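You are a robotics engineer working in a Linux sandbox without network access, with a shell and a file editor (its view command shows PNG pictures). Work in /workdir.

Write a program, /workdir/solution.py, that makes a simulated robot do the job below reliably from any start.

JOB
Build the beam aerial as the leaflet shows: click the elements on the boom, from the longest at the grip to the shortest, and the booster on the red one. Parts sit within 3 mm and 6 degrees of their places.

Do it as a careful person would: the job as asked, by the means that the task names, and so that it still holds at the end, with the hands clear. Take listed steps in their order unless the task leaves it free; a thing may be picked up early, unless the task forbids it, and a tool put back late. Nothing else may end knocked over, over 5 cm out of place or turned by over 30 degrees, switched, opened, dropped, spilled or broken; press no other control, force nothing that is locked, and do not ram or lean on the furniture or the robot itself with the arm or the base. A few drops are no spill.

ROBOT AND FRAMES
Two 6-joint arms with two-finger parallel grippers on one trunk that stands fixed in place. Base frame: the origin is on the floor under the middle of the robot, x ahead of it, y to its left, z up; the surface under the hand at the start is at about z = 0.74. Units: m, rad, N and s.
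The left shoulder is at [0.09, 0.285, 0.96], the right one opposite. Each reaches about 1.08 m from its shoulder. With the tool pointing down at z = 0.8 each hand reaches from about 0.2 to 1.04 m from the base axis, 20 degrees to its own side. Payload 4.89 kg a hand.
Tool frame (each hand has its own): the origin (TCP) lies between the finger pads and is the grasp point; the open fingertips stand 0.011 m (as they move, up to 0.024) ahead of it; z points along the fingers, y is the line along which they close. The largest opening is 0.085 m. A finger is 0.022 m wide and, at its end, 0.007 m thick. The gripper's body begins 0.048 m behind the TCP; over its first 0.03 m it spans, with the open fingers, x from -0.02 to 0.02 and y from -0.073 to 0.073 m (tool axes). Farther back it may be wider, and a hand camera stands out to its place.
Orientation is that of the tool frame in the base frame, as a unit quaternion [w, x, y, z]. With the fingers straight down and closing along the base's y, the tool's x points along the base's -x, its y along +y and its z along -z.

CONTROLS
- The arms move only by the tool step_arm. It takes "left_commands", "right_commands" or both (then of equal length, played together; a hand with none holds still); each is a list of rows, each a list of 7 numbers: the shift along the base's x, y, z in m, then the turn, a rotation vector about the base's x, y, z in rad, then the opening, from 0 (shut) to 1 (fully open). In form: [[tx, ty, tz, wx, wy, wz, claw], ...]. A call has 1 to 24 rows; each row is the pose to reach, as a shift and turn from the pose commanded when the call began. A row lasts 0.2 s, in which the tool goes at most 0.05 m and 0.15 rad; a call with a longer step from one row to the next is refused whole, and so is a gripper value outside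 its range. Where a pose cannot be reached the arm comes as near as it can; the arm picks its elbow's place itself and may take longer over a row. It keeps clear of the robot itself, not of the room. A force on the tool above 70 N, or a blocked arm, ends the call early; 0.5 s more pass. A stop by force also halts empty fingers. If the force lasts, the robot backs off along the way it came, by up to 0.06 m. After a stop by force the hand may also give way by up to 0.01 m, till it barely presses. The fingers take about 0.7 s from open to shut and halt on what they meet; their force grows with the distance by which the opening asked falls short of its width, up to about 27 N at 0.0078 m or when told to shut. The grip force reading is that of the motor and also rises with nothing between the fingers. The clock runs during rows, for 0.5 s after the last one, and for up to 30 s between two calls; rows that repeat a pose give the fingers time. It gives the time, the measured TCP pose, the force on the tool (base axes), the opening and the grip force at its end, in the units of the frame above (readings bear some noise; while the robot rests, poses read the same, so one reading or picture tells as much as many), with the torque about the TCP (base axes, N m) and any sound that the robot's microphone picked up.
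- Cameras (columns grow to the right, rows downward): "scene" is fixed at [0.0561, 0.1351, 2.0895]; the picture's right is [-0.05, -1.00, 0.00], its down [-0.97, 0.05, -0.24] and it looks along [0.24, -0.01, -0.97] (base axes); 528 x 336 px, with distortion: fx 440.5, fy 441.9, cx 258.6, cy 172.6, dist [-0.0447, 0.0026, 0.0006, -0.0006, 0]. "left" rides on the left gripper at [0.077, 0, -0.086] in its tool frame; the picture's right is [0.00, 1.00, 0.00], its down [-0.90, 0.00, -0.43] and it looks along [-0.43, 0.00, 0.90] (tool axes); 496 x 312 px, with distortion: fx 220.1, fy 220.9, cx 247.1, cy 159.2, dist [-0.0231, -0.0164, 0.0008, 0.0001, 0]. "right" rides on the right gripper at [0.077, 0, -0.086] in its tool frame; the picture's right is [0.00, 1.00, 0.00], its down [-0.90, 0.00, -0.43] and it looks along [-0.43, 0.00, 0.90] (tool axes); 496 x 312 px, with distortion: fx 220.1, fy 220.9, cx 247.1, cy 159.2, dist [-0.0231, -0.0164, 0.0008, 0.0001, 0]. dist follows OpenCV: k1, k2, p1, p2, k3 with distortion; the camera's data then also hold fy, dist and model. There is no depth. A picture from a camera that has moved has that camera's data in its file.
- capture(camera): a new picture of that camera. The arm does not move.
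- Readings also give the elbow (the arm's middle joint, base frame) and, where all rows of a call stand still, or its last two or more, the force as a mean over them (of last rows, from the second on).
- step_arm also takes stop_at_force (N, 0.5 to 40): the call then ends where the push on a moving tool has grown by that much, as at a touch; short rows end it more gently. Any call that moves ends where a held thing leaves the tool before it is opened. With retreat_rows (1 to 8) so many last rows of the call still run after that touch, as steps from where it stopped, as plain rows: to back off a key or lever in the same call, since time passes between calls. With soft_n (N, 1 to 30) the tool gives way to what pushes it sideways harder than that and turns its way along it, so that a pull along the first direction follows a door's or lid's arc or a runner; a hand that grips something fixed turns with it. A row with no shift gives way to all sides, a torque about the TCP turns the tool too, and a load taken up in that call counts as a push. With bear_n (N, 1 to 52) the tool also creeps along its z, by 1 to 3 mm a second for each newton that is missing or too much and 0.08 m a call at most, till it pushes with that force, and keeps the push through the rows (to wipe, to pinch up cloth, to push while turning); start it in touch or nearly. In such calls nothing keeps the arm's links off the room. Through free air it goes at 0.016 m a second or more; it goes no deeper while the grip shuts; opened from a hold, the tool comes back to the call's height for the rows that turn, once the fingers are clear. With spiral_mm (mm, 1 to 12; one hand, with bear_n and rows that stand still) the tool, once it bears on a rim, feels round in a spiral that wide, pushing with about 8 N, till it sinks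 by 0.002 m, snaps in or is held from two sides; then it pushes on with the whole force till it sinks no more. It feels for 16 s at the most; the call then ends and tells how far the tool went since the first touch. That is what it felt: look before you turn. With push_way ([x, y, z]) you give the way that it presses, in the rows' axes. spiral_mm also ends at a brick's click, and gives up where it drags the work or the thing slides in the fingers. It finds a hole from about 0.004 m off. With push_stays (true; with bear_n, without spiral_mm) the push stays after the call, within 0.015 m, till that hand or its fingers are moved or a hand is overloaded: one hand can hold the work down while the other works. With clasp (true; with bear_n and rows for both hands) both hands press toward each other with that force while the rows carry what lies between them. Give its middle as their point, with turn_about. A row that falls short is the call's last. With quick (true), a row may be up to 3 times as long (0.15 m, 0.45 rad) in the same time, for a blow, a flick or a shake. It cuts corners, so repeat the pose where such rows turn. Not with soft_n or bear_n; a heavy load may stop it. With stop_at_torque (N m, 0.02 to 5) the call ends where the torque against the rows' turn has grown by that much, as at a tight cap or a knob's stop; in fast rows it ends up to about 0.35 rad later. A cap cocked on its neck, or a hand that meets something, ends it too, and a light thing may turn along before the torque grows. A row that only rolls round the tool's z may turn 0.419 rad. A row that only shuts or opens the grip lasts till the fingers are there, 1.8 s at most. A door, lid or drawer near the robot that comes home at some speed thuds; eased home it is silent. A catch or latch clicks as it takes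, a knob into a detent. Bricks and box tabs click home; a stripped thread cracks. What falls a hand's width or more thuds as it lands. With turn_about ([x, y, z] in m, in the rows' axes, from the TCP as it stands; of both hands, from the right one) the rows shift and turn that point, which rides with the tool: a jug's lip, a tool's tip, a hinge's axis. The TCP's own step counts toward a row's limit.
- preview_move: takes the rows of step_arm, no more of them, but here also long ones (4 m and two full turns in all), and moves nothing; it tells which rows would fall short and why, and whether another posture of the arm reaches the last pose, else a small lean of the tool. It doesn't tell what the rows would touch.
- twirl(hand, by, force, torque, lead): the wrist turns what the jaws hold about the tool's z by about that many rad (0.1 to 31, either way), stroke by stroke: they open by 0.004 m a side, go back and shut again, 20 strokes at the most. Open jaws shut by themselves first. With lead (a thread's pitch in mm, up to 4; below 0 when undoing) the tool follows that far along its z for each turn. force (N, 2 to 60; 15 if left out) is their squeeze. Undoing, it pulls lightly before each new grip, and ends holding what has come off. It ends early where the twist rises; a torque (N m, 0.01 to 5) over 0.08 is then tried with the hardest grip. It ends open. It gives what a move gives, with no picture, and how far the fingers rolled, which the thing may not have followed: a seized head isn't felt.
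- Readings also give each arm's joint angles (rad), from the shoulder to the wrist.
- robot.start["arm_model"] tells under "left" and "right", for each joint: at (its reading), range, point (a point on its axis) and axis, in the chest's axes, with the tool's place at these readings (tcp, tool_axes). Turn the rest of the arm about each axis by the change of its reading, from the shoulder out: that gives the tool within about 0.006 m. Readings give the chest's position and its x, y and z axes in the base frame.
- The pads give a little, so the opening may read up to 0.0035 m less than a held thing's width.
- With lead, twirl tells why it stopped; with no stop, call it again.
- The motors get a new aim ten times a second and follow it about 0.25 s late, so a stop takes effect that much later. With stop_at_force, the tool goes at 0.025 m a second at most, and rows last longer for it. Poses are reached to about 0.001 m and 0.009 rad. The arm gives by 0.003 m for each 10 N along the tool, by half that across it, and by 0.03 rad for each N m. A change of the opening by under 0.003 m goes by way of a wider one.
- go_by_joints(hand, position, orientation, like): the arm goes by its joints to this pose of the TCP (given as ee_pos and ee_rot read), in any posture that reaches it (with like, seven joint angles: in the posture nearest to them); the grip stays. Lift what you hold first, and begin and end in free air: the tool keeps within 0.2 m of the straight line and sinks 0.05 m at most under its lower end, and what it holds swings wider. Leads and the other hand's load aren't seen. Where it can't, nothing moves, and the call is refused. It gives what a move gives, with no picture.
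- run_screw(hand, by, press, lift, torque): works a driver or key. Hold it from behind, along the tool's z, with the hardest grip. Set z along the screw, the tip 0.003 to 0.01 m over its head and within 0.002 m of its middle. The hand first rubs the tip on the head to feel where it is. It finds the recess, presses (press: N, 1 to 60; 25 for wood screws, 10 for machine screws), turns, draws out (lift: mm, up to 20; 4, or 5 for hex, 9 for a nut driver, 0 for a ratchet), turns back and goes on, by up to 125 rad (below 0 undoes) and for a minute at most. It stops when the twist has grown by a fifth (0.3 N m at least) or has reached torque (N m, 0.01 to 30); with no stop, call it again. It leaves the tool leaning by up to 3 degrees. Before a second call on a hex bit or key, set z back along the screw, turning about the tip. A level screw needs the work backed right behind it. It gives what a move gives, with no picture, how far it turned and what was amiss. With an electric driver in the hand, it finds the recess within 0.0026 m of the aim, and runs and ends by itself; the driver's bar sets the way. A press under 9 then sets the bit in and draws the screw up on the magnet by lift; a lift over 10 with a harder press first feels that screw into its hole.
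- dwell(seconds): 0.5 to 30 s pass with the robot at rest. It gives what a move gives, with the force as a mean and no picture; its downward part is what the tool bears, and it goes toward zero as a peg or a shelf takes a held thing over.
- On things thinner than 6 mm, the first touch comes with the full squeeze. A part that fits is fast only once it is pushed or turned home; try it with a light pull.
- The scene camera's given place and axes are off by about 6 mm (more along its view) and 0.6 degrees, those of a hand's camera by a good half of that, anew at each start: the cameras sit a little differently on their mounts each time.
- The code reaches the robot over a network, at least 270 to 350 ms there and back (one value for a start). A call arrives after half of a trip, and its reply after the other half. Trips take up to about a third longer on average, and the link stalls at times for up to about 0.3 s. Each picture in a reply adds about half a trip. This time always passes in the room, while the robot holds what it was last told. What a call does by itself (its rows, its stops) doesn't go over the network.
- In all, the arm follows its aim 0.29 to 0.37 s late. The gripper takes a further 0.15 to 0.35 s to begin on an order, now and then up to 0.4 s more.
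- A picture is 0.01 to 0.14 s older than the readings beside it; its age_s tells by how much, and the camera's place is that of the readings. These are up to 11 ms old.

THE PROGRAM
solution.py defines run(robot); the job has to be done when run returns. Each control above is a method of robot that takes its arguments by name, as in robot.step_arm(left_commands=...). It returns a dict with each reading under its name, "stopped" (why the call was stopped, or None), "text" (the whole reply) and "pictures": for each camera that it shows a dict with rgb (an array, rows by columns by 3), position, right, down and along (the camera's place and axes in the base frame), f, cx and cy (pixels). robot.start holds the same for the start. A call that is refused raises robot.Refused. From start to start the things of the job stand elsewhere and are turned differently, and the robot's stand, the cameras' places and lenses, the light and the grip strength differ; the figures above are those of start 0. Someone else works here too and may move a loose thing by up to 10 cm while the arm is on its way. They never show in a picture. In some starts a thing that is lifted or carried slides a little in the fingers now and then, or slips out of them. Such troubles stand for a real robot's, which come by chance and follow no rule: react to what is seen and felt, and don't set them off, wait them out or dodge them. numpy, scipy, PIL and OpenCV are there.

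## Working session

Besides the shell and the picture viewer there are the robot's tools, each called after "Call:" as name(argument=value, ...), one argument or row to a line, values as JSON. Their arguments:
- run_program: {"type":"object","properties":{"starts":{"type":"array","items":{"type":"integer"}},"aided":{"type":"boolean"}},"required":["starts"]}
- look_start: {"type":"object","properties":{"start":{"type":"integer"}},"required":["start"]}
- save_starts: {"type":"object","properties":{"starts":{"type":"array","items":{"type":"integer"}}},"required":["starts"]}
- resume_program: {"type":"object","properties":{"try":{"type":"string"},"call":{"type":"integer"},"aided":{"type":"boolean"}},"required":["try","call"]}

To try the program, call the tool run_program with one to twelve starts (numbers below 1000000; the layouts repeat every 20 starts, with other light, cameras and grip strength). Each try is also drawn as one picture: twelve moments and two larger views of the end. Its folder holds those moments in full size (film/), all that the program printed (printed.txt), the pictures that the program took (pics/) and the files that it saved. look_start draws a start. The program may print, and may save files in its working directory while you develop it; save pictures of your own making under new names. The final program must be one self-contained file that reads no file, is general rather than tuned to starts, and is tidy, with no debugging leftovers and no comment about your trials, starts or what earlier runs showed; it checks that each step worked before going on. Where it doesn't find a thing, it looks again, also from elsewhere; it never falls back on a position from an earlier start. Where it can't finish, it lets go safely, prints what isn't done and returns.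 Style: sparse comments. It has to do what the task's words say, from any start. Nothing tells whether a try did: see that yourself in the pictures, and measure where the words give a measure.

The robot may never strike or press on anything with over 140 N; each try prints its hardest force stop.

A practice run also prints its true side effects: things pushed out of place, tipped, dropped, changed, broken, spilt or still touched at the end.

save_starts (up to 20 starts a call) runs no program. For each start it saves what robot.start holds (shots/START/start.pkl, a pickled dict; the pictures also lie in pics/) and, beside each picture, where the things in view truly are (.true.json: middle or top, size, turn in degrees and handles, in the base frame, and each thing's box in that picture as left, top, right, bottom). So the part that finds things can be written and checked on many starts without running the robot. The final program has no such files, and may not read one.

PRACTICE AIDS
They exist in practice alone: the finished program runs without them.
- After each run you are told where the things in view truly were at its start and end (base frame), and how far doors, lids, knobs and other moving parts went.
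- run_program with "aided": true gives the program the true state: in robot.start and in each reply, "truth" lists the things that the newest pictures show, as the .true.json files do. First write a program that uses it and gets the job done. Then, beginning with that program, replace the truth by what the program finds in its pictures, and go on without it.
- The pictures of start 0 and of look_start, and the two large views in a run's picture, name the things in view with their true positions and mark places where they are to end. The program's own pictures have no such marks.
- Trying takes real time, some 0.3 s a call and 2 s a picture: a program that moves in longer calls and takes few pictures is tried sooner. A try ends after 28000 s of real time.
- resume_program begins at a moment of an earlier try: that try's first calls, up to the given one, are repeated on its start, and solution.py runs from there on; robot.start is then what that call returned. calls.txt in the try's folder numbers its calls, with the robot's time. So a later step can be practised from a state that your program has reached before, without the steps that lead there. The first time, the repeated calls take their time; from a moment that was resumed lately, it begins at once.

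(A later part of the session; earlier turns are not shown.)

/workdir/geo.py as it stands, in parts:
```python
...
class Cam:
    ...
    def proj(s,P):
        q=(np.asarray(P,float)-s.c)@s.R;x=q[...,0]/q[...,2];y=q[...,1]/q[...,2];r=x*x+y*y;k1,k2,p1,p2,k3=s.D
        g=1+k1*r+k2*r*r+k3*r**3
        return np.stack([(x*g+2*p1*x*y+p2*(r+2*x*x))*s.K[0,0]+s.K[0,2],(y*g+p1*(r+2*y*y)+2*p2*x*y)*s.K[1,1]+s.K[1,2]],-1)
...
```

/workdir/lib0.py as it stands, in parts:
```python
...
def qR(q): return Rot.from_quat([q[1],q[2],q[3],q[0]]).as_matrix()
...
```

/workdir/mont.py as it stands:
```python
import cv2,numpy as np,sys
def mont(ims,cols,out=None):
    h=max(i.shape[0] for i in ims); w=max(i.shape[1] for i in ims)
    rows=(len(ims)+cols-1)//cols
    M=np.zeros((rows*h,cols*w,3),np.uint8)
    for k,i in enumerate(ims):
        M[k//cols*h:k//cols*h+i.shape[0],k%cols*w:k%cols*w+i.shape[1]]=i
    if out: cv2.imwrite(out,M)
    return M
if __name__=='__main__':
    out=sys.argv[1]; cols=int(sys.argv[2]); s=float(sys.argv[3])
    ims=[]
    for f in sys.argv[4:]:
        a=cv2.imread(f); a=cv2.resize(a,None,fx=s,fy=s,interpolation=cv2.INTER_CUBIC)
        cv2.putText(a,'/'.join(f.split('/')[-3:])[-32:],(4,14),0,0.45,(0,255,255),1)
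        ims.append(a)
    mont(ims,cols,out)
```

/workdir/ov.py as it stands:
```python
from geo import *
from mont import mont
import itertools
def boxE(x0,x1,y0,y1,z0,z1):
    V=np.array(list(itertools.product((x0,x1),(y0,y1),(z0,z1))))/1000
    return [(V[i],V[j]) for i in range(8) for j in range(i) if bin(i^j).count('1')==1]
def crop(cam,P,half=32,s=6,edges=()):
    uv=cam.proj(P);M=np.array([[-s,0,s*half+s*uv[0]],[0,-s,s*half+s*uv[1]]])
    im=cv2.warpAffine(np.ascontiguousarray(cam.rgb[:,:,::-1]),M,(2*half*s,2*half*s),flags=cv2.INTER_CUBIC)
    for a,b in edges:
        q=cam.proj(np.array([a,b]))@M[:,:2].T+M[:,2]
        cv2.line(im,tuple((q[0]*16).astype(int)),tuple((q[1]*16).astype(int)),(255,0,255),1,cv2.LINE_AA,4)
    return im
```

```bash
cd /workdir; head -3 runs/007_start2/printed.txt | cut -c1-90; cat > gv.py <<'E'
from ov import *
from lib0 import qR
S=pickle.load(open('runs/007_start2/shots.pkl','rb'))
ims=[]
for s in S[:4]:
    cam=Cam(s[1]);p=np.array(s[3]);R=qR(s[4]);g=s[5]*500
    tip=24.5-13.5*(g/42.5)**2.6
    B=[(62,92,-15,15,-101,-71),(-20,20,-63,63,-78,-48),(-38,38,-38,38,-150,-78)]
    for sg in (1,-1):
        B+=[(-11,11,sg*g,sg*(g+7),tip-12,tip),(-11,11,sg*g,sg*(g+12),tip-38,tip-12),(-14,14,sg*g,sg*(g+28),tip-56,tip-38)]
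    k=2.5;im=cv2.resize(np.ascontiguousarray(cam.rgb[:,:,::-1]),None,fx=k,fy=k,interpolation=cv2.INTER_CUBIC)
    im=np.clip(im*1.0+30,0,255).astype(np.uint8)
    for b in B:
        for a,c in boxE(*b):
            q=(cam.proj(np.array([a,c])@R.T+p)+.5)*k-.5
            cv2.line(im,tuple((q[0]*16).astype(int)),tuple((q[1]*16).astype(int)),(255,0,255),1,cv2.LINE_AA,4)
    ims.append(im[::-1,::-1][:620,230:1010])
mont(ims,2,'v/a.png')
E
python3 gv.py
```

```text
touch [0.55, 0.4992, 0.764] [0.4, 0.0, 1.3] 0.0001 stopped in row 5 (left hand): the force
  then [0.55, 0.5002, 0.7637] [0.3, -0.2, -0.3] 0.0001 None []
  up10 [0.5501, 0.499, 0.7742] [0.8, 0.0, -0.6] 0.0001 None []
```

View /workdir/v/a.png

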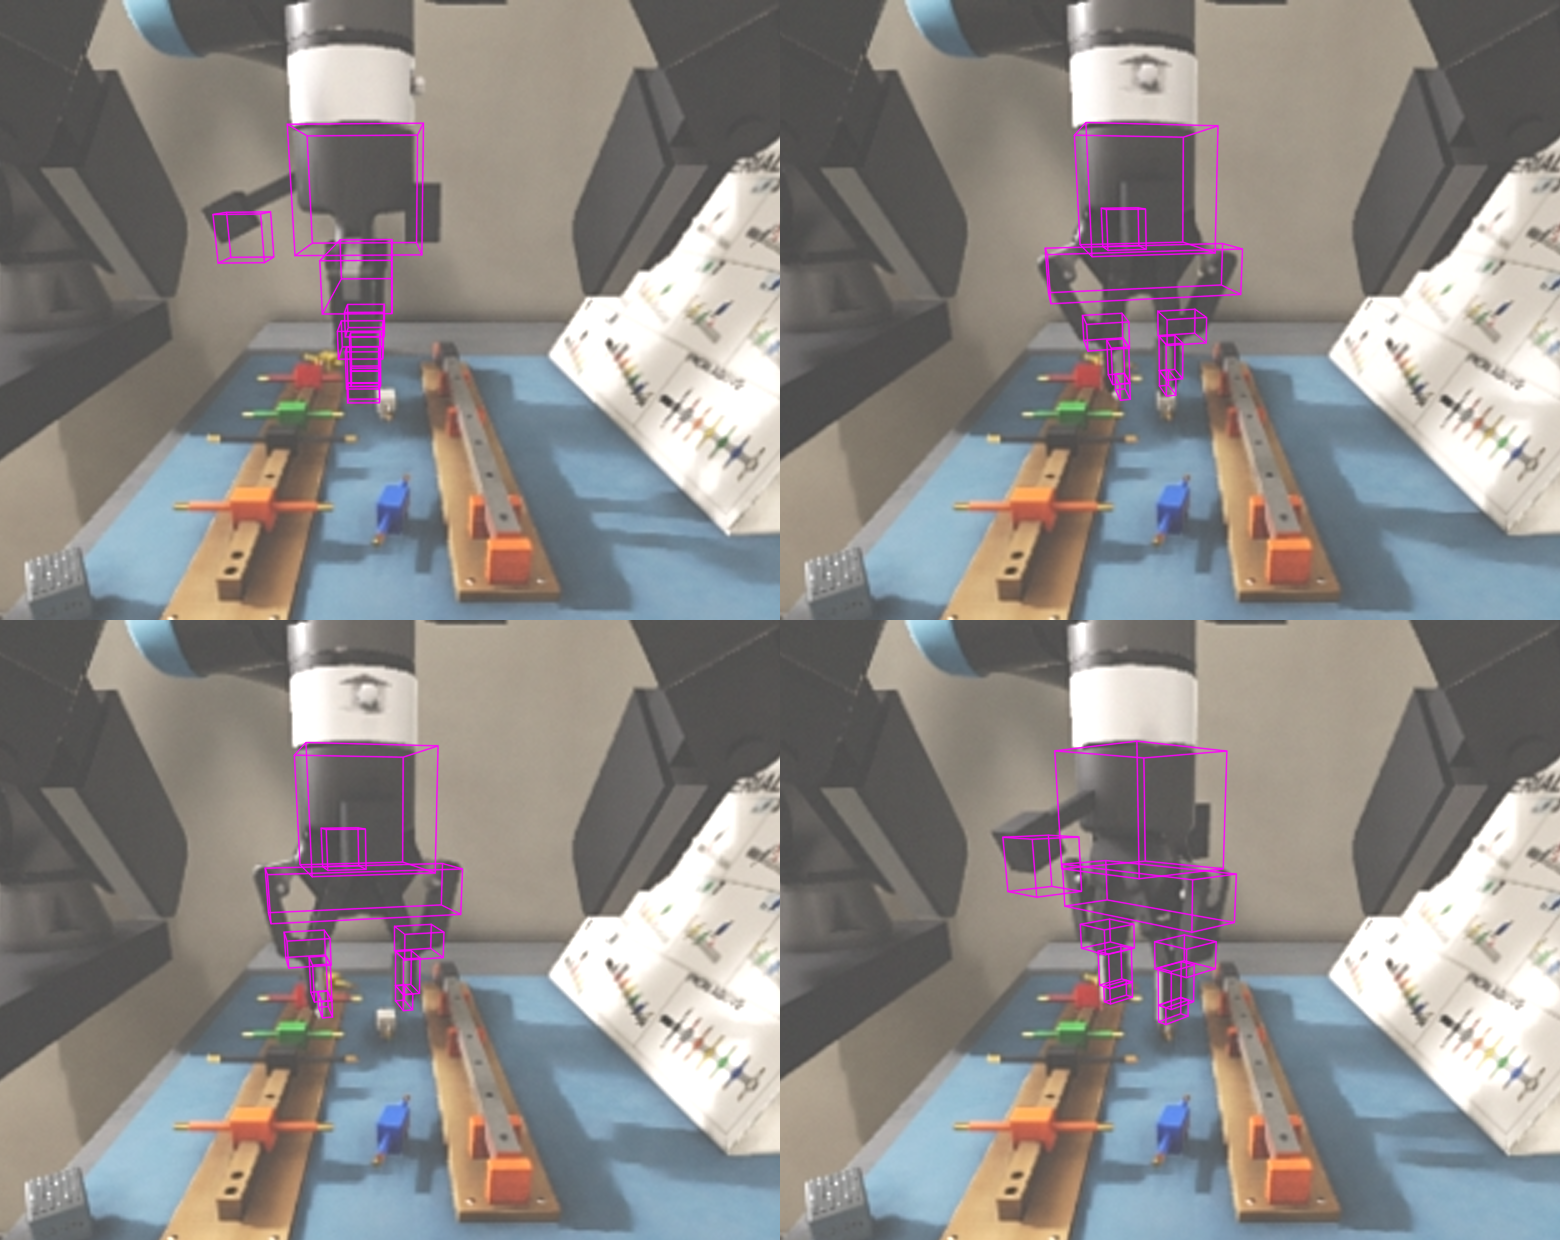

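```bash
cd /workdir; cp runs/006_start20/solution.py solution.py
```

```text
(no output)
```

Call:
run_program(
  starts=[24,27,28,30,32,34,35,38,39],
  aided=true,
)

```text
start 24: the program ran to its end; ended at 84 s after 67 calls; force stops 0; side effects: none; picture: runs/008_start24/film.png
truly, at the start (base frame, m): black element middle [0.28, 0.054, 0.753], turned 93.0 degrees; red element middle [0.33, 0.214, 0.766], turned -90.0 degrees; orange element middle [0.385, -0.071, 0.753], turned -167.0 degrees; yellow element middle [0.3, 0.337, 0.749], turned -39.0 degrees; green element middle [0.422, 0.101, 0.753], turned -125.0 degrees; blue element middle [0.33, 0.006, 0.764], turned -90.0 degrees; white element middle [0.33, 0.162, 0.764], turned -90.0 degrees; signal booster middle [0.342, -0.154, 0.757], turned 93.0 degrees; leaflet middle [0.63, 0.118, 0.873], turned -91.0 degrees; aerial boom middle [0.49, 0.113, 0.771], turned -90.0 degrees; green plug middle [0.454, -0.3, 0.746], turned -90.0 degrees
truly, at the end (base frame, m): black element middle [0.28, 0.054, 0.753], turned 93.0 degrees; red element middle [0.33, 0.214, 0.766], turned -90.0 degrees; orange element middle [0.385, -0.071, 0.753], turned -167.0 degrees; yellow element middle [0.3, 0.337, 0.749], turned -39.0 degrees; green element middle [0.422, 0.101, 0.753], turned -125.0 degrees; blue element middle [0.33, 0.006, 0.764], turned -90.0 degrees; white element middle [0.33, 0.162, 0.764], turned -90.0 degrees; signal booster middle [0.412, -0.185, 0.755], turned 92.0 degrees; aerial boom middle [0.49, 0.113, 0.771], turned -90.0 degrees; black plug middle [0.452, -0.464, 0.746], turned -90.0 degrees; black plug middle [0.452, -0.412, 0.746], turned -90.0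 degrees; wiring chart middle [0.779, -0.49, 0.903], turned -90.0 degrees; leaflet middle [0.63, 0.118, 0.873], turned -91.0 degrees; green plug middle [0.454, -0.352, 0.746], turned -90.0 degrees; green plug middle [0.454, -0.3, 0.746], turned -90.0 degrees; black lead middle [0.33, -0.438, 0.743]

start 27: the program ran to its end; ended at 85 s after 67 calls; force stops 0; side effects: none; picture: runs/008_start27/film.png
truly, at the start (base frame, m): black element middle [0.269, 0.027, 0.753], turned 14.0 degrees; red element middle [0.33, 0.214, 0.766], turned -90.0 degrees; orange element middle [0.27, -0.121, 0.753], turned 4.0 degrees; yellow element middle [0.269, 0.286, 0.753], turned 116.0 degrees; green element middle [0.39, 0.104, 0.753], turned -25.0 degrees; blue element middle [0.399, -0.025, 0.753], turned -94.0 degrees; white element middle [0.243, 0.153, 0.753], turned 102.0 degrees; signal booster middle [0.37, -0.161, 0.757], turned -147.0 degrees; aerial boom middle [0.49, 0.113, 0.771], turned -90.0 degrees; leaflet middle [0.725, 0.099, 0.873], turned -104.0 degrees; green plug middle [0.454, -0.3, 0.746], turned -90.0 degrees; green plug middle [0.454, -0.352, 0.746], turned -90.0 degrees; green lead middle [0.33, -0.326, 0.743]; black plug middle [0.452, -0.412, 0.746], turned -90.0 degrees
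truly, at the end (base frame, m): black element middle [0.269, 0.027, 0.753], turned 14.0 degrees; red element middle [0.33, 0.214, 0.766], turned -90.0 degrees; orange element middle [0.27, -0.121, 0.753], turned 4.0 degrees; yellow element middle [0.269, 0.286, 0.753], turned 116.0 degrees; green element middle [0.39, 0.104, 0.753], turned -25.0 degrees; blue element middle [0.399, -0.025, 0.753], turned -94.0 degrees; white element middle [0.243, 0.153, 0.753], turned 102.0 degrees; signal booster middle [0.37, -0.161, 0.757], turned -147.0 degrees; aerial boom middle [0.49, 0.113, 0.771], turned -90.0 degrees; black plug middle [0.452, -0.464, 0.746], turned -90.0 degrees; black plug middle [0.452, -0.412, 0.746], turned -90.0 degrees; wiring chart middle [0.779, -0.49, 0.903], turned -90.0 degrees; green plug middle [0.454, -0.352, 0.746], turned -90.0 degrees; green plug middle [0.454, -0.3, 0.746], turned -90.0 degrees; black lead middle [0.33, -0.438, 0.743]; green lead middle [0.33, -0.326, 0.743]

start 28: the program ran to its end; ended at 88 s after 67 calls; force stops 0; side effects: none; picture: runs/008_start28/film.png
truly, at the start (base frame, m): black element middle [0.43, 0.058, 0.764], turned -90.0 degrees; red element middle [0.489, 0.228, 0.755], turned -84.0 degrees; orange element middle [0.387, -0.009, 0.756], turned 171.0 degrees; yellow element middle [0.357, 0.27, 0.753], turned -89.0 degrees; green element middle [0.48, 0.106, 0.753], turned -81.0 degrees; blue element middle [0.43, 0.007, 0.764], turned -95.0 degrees; white element middle [0.356, 0.166, 0.753], turned 41.0 degrees; signal booster middle [0.343, -0.132, 0.757], turned 56.0 degrees; green plug middle [0.554, -0.3, 0.746], turned -90.0 degrees; leaflet middle [0.763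, 0.025, 0.873], turned -99.0 degrees; green plug middle [0.554, -0.352, 0.746], turned -90.0 degrees; aerial boom middle [0.59, 0.113, 0.771], turned -90.0 degrees; green lead middle [0.43, -0.326, 0.743]; black plug middle [0.552, -0.412, 0.746], turned -90.0 degrees; black lead middle [0.43, -0.438, 0.743]; black plug middle [0.552, -0.464, 0.746], turned -90.0 degrees
truly, at the end (base frame, m): black element middle [0.43, 0.058, 0.764], turned -90.0 degrees; red element middle [0.489, 0.228, 0.755], turned -84.0 degrees; orange element middle [0.387, -0.009, 0.756], turned 171.0 degrees; yellow element middle [0.357, 0.27, 0.753], turned -89.0 degrees; green element middle [0.48, 0.106, 0.753], turned -81.0 degrees; blue element middle [0.43, 0.007, 0.764], turned -95.0 degrees; white element middle [0.356, 0.166, 0.753], turned 41.0 degrees; signal booster middle [0.394, -0.214, 0.755], turned 63.0 degrees; aerial boom middle [0.59, 0.113, 0.771], turned -90.0 degrees; black plug middle [0.552, -0.464, 0.746], turned -90.0 degrees; black plug middle [0.552, -0.412, 0.746], turned -90.0 degrees; black lead middle [0.43, -0.438, 0.743]; green plug middle [0.554, -0.352, 0.746], turned -90.0 degrees; green lead middle [0.43, -0.326, 0.743]; green plug middle [0.554, -0.3, 0.746], turned -90.0 degrees

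start 30: the program ran to its end; ended at 86 s after 67 calls; force stops 0; side effects: none; picture: runs/008_start30/film.png
truly, at the start (base frame, m): black element middle [0.461, 0.049, 0.753], turned -3.0 degrees; red element middle [0.38, 0.214, 0.766], turned -90.0 degrees; orange element middle [0.461, -0.086, 0.753], turned 84.0 degrees; yellow element middle [0.468, 0.318, 0.753], turned -151.0 degrees; green element middle [0.38, 0.11, 0.764], turned -90.0 degrees; blue element middle [0.329, 0.026, 0.753], turned -91.0 degrees; white element middle [0.38, 0.162, 0.764], turned -90.0 degrees; signal booster middle [0.356, -0.174, 0.757], turned 81.0 degrees; aerial boom middle [0.54, 0.113, 0.771], turned -90.0 degrees; leaflet middle [0.789, 0.078, 0.873], turned -94.0 degrees; green plug middle [0.504, -0.3, 0.746], turned -90.0 degrees; green plug middle [0.504, -0.352, 0.746], turned -90.0 degrees
truly, at the end (base frame, m): black element middle [0.461, 0.049, 0.753], turned -3.0 degrees; red element middle [0.38, 0.214, 0.766], turned -90.0 degrees; orange element middle [0.461, -0.086, 0.753], turned 84.0 degrees; yellow element middle [0.468, 0.318, 0.753], turned -151.0 degrees; green element middle [0.38, 0.11, 0.764], turned -90.0 degrees; blue element middle [0.329, 0.026, 0.753], turned -91.0 degrees; white element middle [0.38, 0.162, 0.764], turned -90.0 degrees; signal booster middle [0.356, -0.174, 0.757], turned 81.0 degrees; aerial boom middle [0.54, 0.113, 0.771], turned -90.0 degrees; black plug middle [0.502, -0.464, 0.746], turned -90.0 degrees; black plug middle [0.502, -0.412, 0.746], turned -90.0 degrees; green plug middle [0.504, -0.352, 0.746], turned -90.0 degrees; leaflet middle [0.789, 0.078, 0.873], turned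 -94.0 degrees; black lead middle [0.38, -0.438, 0.743]; green plug middle [0.504, -0.3, 0.746], turned -90.0 degrees; green lead middle [0.38, -0.326, 0.743]

start 32: the program ran to its end; ended at 84 s after 67 calls; force stops 0; side effects: none; picture: runs/008_start32/film.png
truly, at the start (base frame, m): black element middle [0.38, 0.058, 0.764], turned -90.0 degrees; red element middle [0.446, 0.264, 0.752], turned -133.0 degrees; orange element middle [0.3, -0.008, 0.753], turned 49.0 degrees; yellow element middle [0.302, 0.31, 0.753], turned 30.0 degrees; green element middle [0.311, 0.103, 0.753], turned -91.0 degrees; blue element middle [0.427, 0.022, 0.752], turned -18.0 degrees; white element middle [0.38, 0.162, 0.764], turned -90.0 degrees; signal booster middle [0.381, -0.146, 0.757], turned 119.0 degrees; leaflet middle [0.76, 0.113, 0.873], turned -86.0 degrees; aerial boom middle [0.54, 0.113, 0.771], turned -90.0 degrees; green plug middle [0.504, -0.3, 0.746], turned -90.0 degrees; green plug middle [0.504, -0.352, 0.746], turned -90.0 degrees; green lead middle [0.38, -0.326, 0.743]; black plug middle [0.502, -0.412, 0.746], turned -90.0 degrees
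truly, at the end (base frame, m): black element middle [0.38, 0.058, 0.764], turned -90.0 degrees; red element middle [0.446, 0.264, 0.752], turned -133.0 degrees; orange element middle [0.3, -0.008, 0.753], turned 49.0 degrees; yellow element middle [0.302, 0.31, 0.753], turned 30.0 degrees; green element middle [0.311, 0.103, 0.753], turned -91.0 degrees; blue element middle [0.427, 0.022, 0.752], turned -18.0 degrees; white element middle [0.38, 0.162, 0.764], turned -90.0 degrees; signal booster middle [0.381, -0.146, 0.757], turned 119.0 degrees; aerial boom middle [0.54, 0.113, 0.771], turned -90.0 degrees; black plug middle [0.502, -0.464, 0.746], turned -90.0 degrees; black plug middle [0.502, -0.412, 0.746], turned -90.0 degrees; green plug middle [0.504, -0.352, 0.746], turned -90.0 degrees; black lead middle [0.38, -0.438, 0.743]; green plug middle [0.504, -0.3, 0.746], turned -90.0 degrees; green lead middle [0.38, -0.326, 0.743]; wiring chart middle [0.829, -0.49, 0.903], turned -90.0 degrees

start 34: the program ran to its end; ended at 86 s after 67 calls; force stops 0; side effects: none; picture: runs/008_start34/film.png
truly, at the start (base frame, m): black element middle [0.461, 0.025, 0.753], turned -178.0 degrees; red element middle [0.38, 0.214, 0.766], turned -90.0 degrees; orange element middle [0.38, -0.046, 0.764], turned -90.0 degrees; yellow element middle [0.303, 0.257, 0.753], turned -80.0 degrees; green element middle [0.38, 0.11, 0.764], turned -90.0 degrees; blue element middle [0.38, 0.006, 0.764], turned -90.0 degrees; white element middle [0.38, 0.162, 0.764], turned -90.0 degrees; signal booster middle [0.394, -0.159, 0.754], turned 96.0 degrees; aerial boom middle [0.54, 0.113, 0.771], turned -90.0 degrees; green plug middle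 [0.504, -0.3, 0.746], turned -90.0 degrees; leaflet middle [0.736, 0.11, 0.873], turned -110.0 degrees; green plug middle [0.504, -0.352, 0.746], turned -90.0 degrees; green lead middle [0.38, -0.326, 0.743]; black plug middle [0.502, -0.412, 0.746], turned -90.0 degrees
truly, at the end (base frame, m): black element middle [0.461, 0.025, 0.753], turned -178.0 degrees; red element middle [0.38, 0.214, 0.766], turned -90.0 degrees; orange element middle [0.38, -0.046, 0.764], turned -90.0 degrees; yellow element middle [0.303, 0.257, 0.753], turned -80.0 degrees; green element middle [0.38, 0.11, 0.764], turned -90.0 degrees; blue element middle [0.38, 0.006, 0.764], turned -90.0 degrees; white element middle [0.38, 0.162, 0.764], turned -90.0 degrees; signal booster middle [0.394, -0.159, 0.754], turned 96.0 degrees; aerial boom middle [0.54, 0.113, 0.771], turned -90.0 degrees; black plug middle [0.502, -0.464, 0.746], turned -90.0 degrees; black plug middle [0.502, -0.412, 0.746], turned -90.0 degrees; green plug middle [0.504, -0.352, 0.746], turned -90.0 degrees; black lead middle [0.38, -0.438, 0.743]; green plug middle [0.504, -0.3, 0.746], turned -90.0 degrees; wiring chart middle [0.829, -0.49, 0.903], turned -90.0 degrees; green lead middle [0.38, -0.326, 0.743]

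start 35: the program ran to its end; ended at 89 s after 67 calls; force stops 0; side effects: none; picture: runs/008_start35/film.png
truly, at the start (base frame, m): black element middle [0.48, 0.158, 0.764], turned -90.0 degrees; red element middle [0.421, 0.297, 0.755], turned 86.0 degrees; orange element middle [0.419, 0.028, 0.753], turned 9.0 degrees; yellow element middle [0.534, 0.428, 0.753], turned -115.0 degrees; green element middle [0.431, 0.224, 0.754], turned -18.0 degrees; blue element middle [0.48, 0.106, 0.764], turned -90.0 degrees; white element middle [0.58, 0.238, 0.753], turned -161.0 degrees; signal booster middle [0.485, -0.045, 0.757], turned -106.0 degrees; green plug middle [0.604, -0.2, 0.746], turned -90.0 degrees; aerial boom middle [0.64, 0.213, 0.771], turned -90.0 degrees; leaflet middle [0.82, 0.325, 0.873], turned -84.0 degrees; green lead middle [0.48, -0.226, 0.743]; green plug middle [0.604, -0.252, 0.746], turned -90.0 degrees; black plug middle [0.602, -0.312, 0.746], turned -90.0 degrees
truly, at the end (base frame, m): black element middle [0.48, 0.158, 0.764], turned -90.0 degrees; red element middle [0.421, 0.297, 0.755], turned 86.0 degrees; orange element middle [0.419, 0.028, 0.753], turned 9.0 degrees; yellow element middle [0.534, 0.428, 0.753], turned -115.0 degrees; green element middle [0.431, 0.224, 0.754], turned -18.0 degrees; blue element middle [0.48, 0.106, 0.764], turned -90.0 degrees; white element middle [0.58, 0.238, 0.753], turned -161.0 degrees; signal booster middle [0.435, -0.069, 0.755], turned -111.0 degrees; aerial boom middle [0.64, 0.213, 0.771], turned -90.0 degrees; leaflet middle [0.82, 0.325, 0.873], turned -84.0 degrees; black lead middle [0.48, -0.338, 0.743]; black plug middle [0.602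, -0.364, 0.746], turned -90.0 degrees; black plug middle [0.602, -0.312, 0.746], turned -90.0 degrees; green plug middle [0.604, -0.252, 0.746], turned -90.0 degrees; green lead middle [0.48, -0.226, 0.743]

start 38: the program ran to its end; ended at 85 s after 67 calls; force stops 0; side effects: none; picture: runs/008_start38/film.png
truly, at the start (base frame, m): black element middle [0.48, 0.108, 0.764], turned -90.0 degrees; red element middle [0.551, 0.269, 0.752], turned 21.0 degrees; orange element middle [0.559, -0.02, 0.753], turned 108.0 degrees; yellow element middle [0.49, 0.379, 0.753], turned -176.0 degrees; green element middle [0.48, 0.16, 0.764], turned -90.0 degrees; blue element middle [0.546, 0.068, 0.753], turned -96.0 degrees; white element middle [0.421, 0.238, 0.749], turned 70.0 degrees; signal booster middle [0.467, -0.096, 0.755], turned 26.0 degrees; green plug middle [0.604, -0.25, 0.746], turned -90.0 degrees; green lead middle [0.48, -0.276, 0.743]; green plug middle [0.604, -0.302, 0.746], turned -90.0 degrees; aerial boom middle [0.64, 0.163, 0.771], turned -90.0 degrees; black plug middle [0.602, -0.362, 0.746], turned -90.0 degrees; black lead middle [0.48, -0.388, 0.743]; leaflet middle [0.84, 0.227, 0.873], turned -78.0 degrees; black plug middle [0.602, -0.414, 0.746], turned -90.0 degrees
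truly, at the end (base frame, m): black element middle [0.48, 0.108, 0.764], turned -90.0 degrees; red element middle [0.551, 0.269, 0.752], turned 21.0 degrees; orange element middle [0.559, -0.02, 0.753], turned 108.0 degrees; yellow element middle [0.527, 0.414, 0.753], turned -8.0 degrees; green element middle [0.48, 0.16, 0.764], turned -90.0 degrees; blue element middle [0.546, 0.068, 0.753], turned -96.0 degrees; white element middle [0.421, 0.238, 0.749], turned 70.0 degrees; signal booster middle [0.467, -0.096, 0.755], turned 26.0 degrees; aerial boom middle [0.64, 0.163, 0.771], turned -90.0 degrees; leaflet middle [0.84, 0.227, 0.873], turned -78.0 degrees; black lead middle [0.48, -0.388, 0.743]; black plug middle [0.602, -0.414, 0.746], turned -90.0 degrees; black plug middle [0.602, -0.362, 0.746], turned -90.0 degrees; green plug middle [0.604, -0.302, 0.746], turned -90.0 degrees; green lead middle [0.48, -0.276, 0.743]; green plug middle [0.604, -0.25, 0.746], turned -90.0 degrees

start 39: the program ran to its end; ended at 88 s after 67 calls; force stops 0; side effects: none; picture: runs/008_start39/film.png
truly, at the start (base frame, m): black element middle [0.48, 0.108, 0.764], turned -90.0 degrees; red element middle [0.48, 0.264, 0.766], turned -90.0 degrees; orange element middle [0.506, 0.017, 0.759], turned 176.0 degrees; yellow element middle [0.497, 0.375, 0.749], turned 73.0 degrees; green element middle [0.555, 0.16, 0.749], turned 153.0 degrees; blue element middle [0.382, 0.004, 0.753], turned 2.0 degrees; white element middle [0.398, 0.215, 0.753], turned 68.0 degrees; signal booster middle [0.46, -0.096, 0.757], turned -45.0 degrees; green plug middle [0.604, -0.25, 0.746], turned -90.0 degrees; green lead middle [0.48, -0.276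, 0.743]; aerial boom middle [0.64, 0.163, 0.771], turned -90.0 degrees; green plug middle [0.604, -0.302, 0.746], turned -90.0 degrees; black plug middle [0.602, -0.362, 0.746], turned -90.0 degrees; black lead middle [0.48, -0.388, 0.743]; leaflet middle [0.82, 0.23, 0.873], turned -96.0 degrees; black plug middle [0.602, -0.414, 0.746], turned -90.0 degrees
truly, at the end (base frame, m): black element middle [0.48, 0.108, 0.764], turned -90.0 degrees; red element middle [0.48, 0.264, 0.766], turned -90.0 degrees; orange element middle [0.506, 0.017, 0.759], turned 176.0 degrees; yellow element middle [0.497, 0.375, 0.749], turned 73.0 degrees; green element middle [0.555, 0.16, 0.749], turned 153.0 degrees; blue element middle [0.382, 0.004, 0.753], turned 2.0 degrees; white element middle [0.398, 0.215, 0.753], turned 68.0 degrees; signal booster middle [0.415, -0.172, 0.755], turned -47.0 degrees; aerial boom middle [0.64, 0.163, 0.771], turned -90.0 degrees; leaflet middle [0.82, 0.23, 0.873], turned -96.0 degrees; black lead middle [0.48, -0.388, 0.743]; black plug middle [0.602, -0.414, 0.746], turned -90.0 degrees; black plug middle [0.602, -0.362, 0.746], turned -90.0 degrees; green plug middle [0.604, -0.302, 0.746], turned -90.0 degrees; green lead middle [0.48, -0.276, 0.743]; green plug middle [0.604, -0.25, 0.746], turned -90.0 degrees
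```

```bash
cd /workdir && ls -la && cat lib0.py geo.py
```

```text
total 108
drwxr-xr-x  7 agent agent 4096 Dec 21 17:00 .
drwxr-xr-x 22 root  root  4096 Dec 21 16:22 ..
-rw-r--r--  1 agent agent 1001 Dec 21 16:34 ba0.py
-rw-r--r--  1 agent agent  176 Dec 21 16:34 d0.npy
-rw-r--r--  1 agent agent  176 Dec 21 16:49 d20.npy
-rw-r--r--  1 agent agent  176 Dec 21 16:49 d25.npy
-rw-r--r--  1 agent agent  176 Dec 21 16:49 d26.npy
-rw-r--r--  1 agent agent  176 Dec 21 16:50 d31.npy
-rw-r--r--  1 agent agent 1693 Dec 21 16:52 dims.py
-rw-r--r--  1 agent agent 2278 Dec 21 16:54 dims2.py
-rw-r--r--  1 agent agent 1386 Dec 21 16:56 e.txt
-rw-r--r--  1 agent agent 4904 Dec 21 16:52 fit0.py
-rw-r--r--  1 agent agent 2701 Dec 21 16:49 geo.py
-rw-r--r--  1 agent agent  867 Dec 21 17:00 gv.py
-rw-r--r--  1 agent agent 1307 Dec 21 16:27 lib0.py
-rw-r--r--  1 agent agent  691 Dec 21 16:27 mont.py
-rw-r--r--  1 agent agent 1146 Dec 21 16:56 ortho.py
-rw-r--r--  1 agent agent  661 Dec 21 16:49 ov.py
drwxr-xr-x  2 agent agent 4096 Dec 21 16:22 pics
drwxr-xr-x 20 agent agent 4096 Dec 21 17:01 runs
drwxr-xr-x 22 agent agent 4096 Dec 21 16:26 shots
-rw-r--r--  1 agent agent 2505 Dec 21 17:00 solution.py
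drwxr-xr-x  3 agent agent 4096 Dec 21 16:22 start0
-rw-r--r--  1 agent agent  295 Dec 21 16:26 up.py
drwxr-xr-x  2 agent agent 4096 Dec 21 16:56 v
import numpy as np, pickle, cv2
from scipy.spatial.transform import Rotation as Rot
def qR(q): return Rot.from_quat([q[1],q[2],q[3],q[0]]).as_matrix()
DOWN=np.array([[-1,0,0],[0,1,0],[0,0,-1.]])
def Rz(a): return Rot.from_rotvec([0,0,a]).as_matrix()
def Ry(a): return Rot.from_rotvec([0,a,0]).as_matrix()
def Rx(a): return Rot.from_rotvec([a,0,0]).as_matrix()
class Arm:
    def __init__(s,robot,h):
        s.r=robot;s.h=h;s.last=robot.start
        s.p=np.array(robot.start[h+'_ee_pos']);s.R=qR(robot.start[h+'_ee_rot']);s.g=1.
    def go(s,p=None,R=None,g=None,step=0.04,**kw):
        p=s.p if p is None else np.array(p,float);R=s.R if R is None else R;g=s.g if g is None else g
        d=p-s.p;w=Rot.from_matrix(R@s.R.T).as_rotvec()
        n=int(max(1,np.ceil(np.linalg.norm(d)/step),np.ceil(np.linalg.norm(w)/0.14)))
        k=0
        while k<n:
            m=min(23,n-k)
            rows=[[*(d*(i+1)/n),*(w*(i+1)/n),g] for i in range(m)]
            rows.append(rows[-1])
            s.last=s.r.step_arm(**{s.h+'_commands':rows},**kw);k+=m
        s.p=p;s.R=R;s.g=g
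        if s.last['stopped']: print('STOPPED',s.last['stopped'])
        return s.last
    def camlook(s,target,dist,R):
        a=R@np.array([-0.43,0,0.903]);c=np.array(target)-a*dist
        return c-R@np.array([0.077,0,-0.086])
import numpy as np, cv2, pickle
from scipy.spatial.transform import Rotation as Rot
from scipy.optimize import least_squares
class Cam:
    def __init__(s,p,d=np.zeros(6)):
        s.p=p;s.rgb=p['rgb'];R=np.array([p['right'],p['down'],p['along']]).T
        u,_,vt=np.linalg.svd(R);R=u@vt
        s.c=np.array(p['position'])+R@d[:3];s.R=R@Rot.from_rotvec(d[3:6]).as_matrix()
        s.K=np.array([[p['f'],0,p['cx']],[0,p['fy'],p['cy']],[0,0,1.]]);s.D=np.array(p['dist'],float)
    def proj(s,P):
        q=(np.asarray(P,float)-s.c)@s.R;x=q[...,0]/q[...,2];y=q[...,1]/q[...,2];r=x*x+y*y;k1,k2,p1,p2,k3=s.D
        g=1+k1*r+k2*r*r+k3*r**3
        return np.stack([(x*g+2*p1*x*y+p2*(r+2*x*x))*s.K[0,0]+s.K[0,2],(y*g+p1*(r+2*y*y)+2*p2*x*y)*s.K[1,1]+s.K[1,2]],-1)
    def ray(s,uv):
        uv=np.asarray(uv,float).reshape(-1,1,2)
        n=cv2.undistortPointsIter(uv,s.K,s.D,None,None,(3,50,1e-9)).reshape(-1,2)
        return np.c_[n,np.ones(len(n))]@s.R.T
    def onz(s,uv,z):
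        r=s.ray(uv);return s.c+r*((z-s.c[2])/r[:,2])[:,None]
def blobs(rgb):
    g=cv2.GaussianBlur(rgb.astype(np.float32).mean(2),(0,0),0.6)
    cl=cv2.morphologyEx(g,cv2.MORPH_CLOSE,cv2.getStructuringElement(cv2.MORPH_ELLIPSE,(19,19)))
    m=(g<cl*0.68).astype(np.uint8)
    n,lab,st,ce=cv2.connectedComponentsWithStats(m)
    out=[]
    for i in range(1,n):
        x,y,w,h,a=st[i]
        if a<12 or a>220 or a<0.6*w*h or max(w,h)>2*min(w,h) or x<2 or y<2 or x+w>494 or y+h>310: continue
        out.append(ce[i])
    return np.array(out).reshape(-1,2)
def holes0(b):
    return np.array([[b[0],b[1]+d,0.778] for d in (0.122,0.072,0.020,-0.032,-0.084,-0.136,-0.188)]+[[b[0]-0.16,b[1]+0.153-0.052*k,0.761] for k in range(7)]+[[b[0]-0.16,b[1]-0.202,0.761],[b[0]-0.16,b[1]-0.216,0.761]])
def calib(S,b,verbose=False):
    P0=holes0(b);d=np.zeros(6);B=[blobs(s[1]['rgb']) for s in S]
    for tol in (0.009,0.002):
        obs=[]
        for k,s in enumerate(S):
            c=Cam(s[1],d)
            for uv in B[k]:
                for j,p in enumerate(P0):
                    if np.linalg.norm(c.onz(uv,p[2])[0]-p)<(tol if j<14 else min(tol,0.005)): obs.append((k,j,uv))
        K=np.array([o[0] for o in obs]);J=np.array([o[1] for o in obs]);U=np.array([o[2] for o in obs])
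        def res(x):
            P=x[6:].reshape(-1,3)
            return np.concatenate([(Cam(S[k][1],x[:6]).proj(P[J[K==k]])-U[K==k]).ravel() for k in np.unique(K)]+[(P-P0).ravel()*(300 if tol>0.005 else 30)])
        r=least_squares(res,np.r_[d,P0.ravel()],loss='soft_l1',f_scale=0.2,x_scale=1e-3);d=r.x[:6]
    if verbose: print(len(obs),np.round(d*1000,2),np.median(abs(r.fun)));print(np.round((r.x[6:].reshape(-1,3)-P0).T*1000,1))
    return d
```

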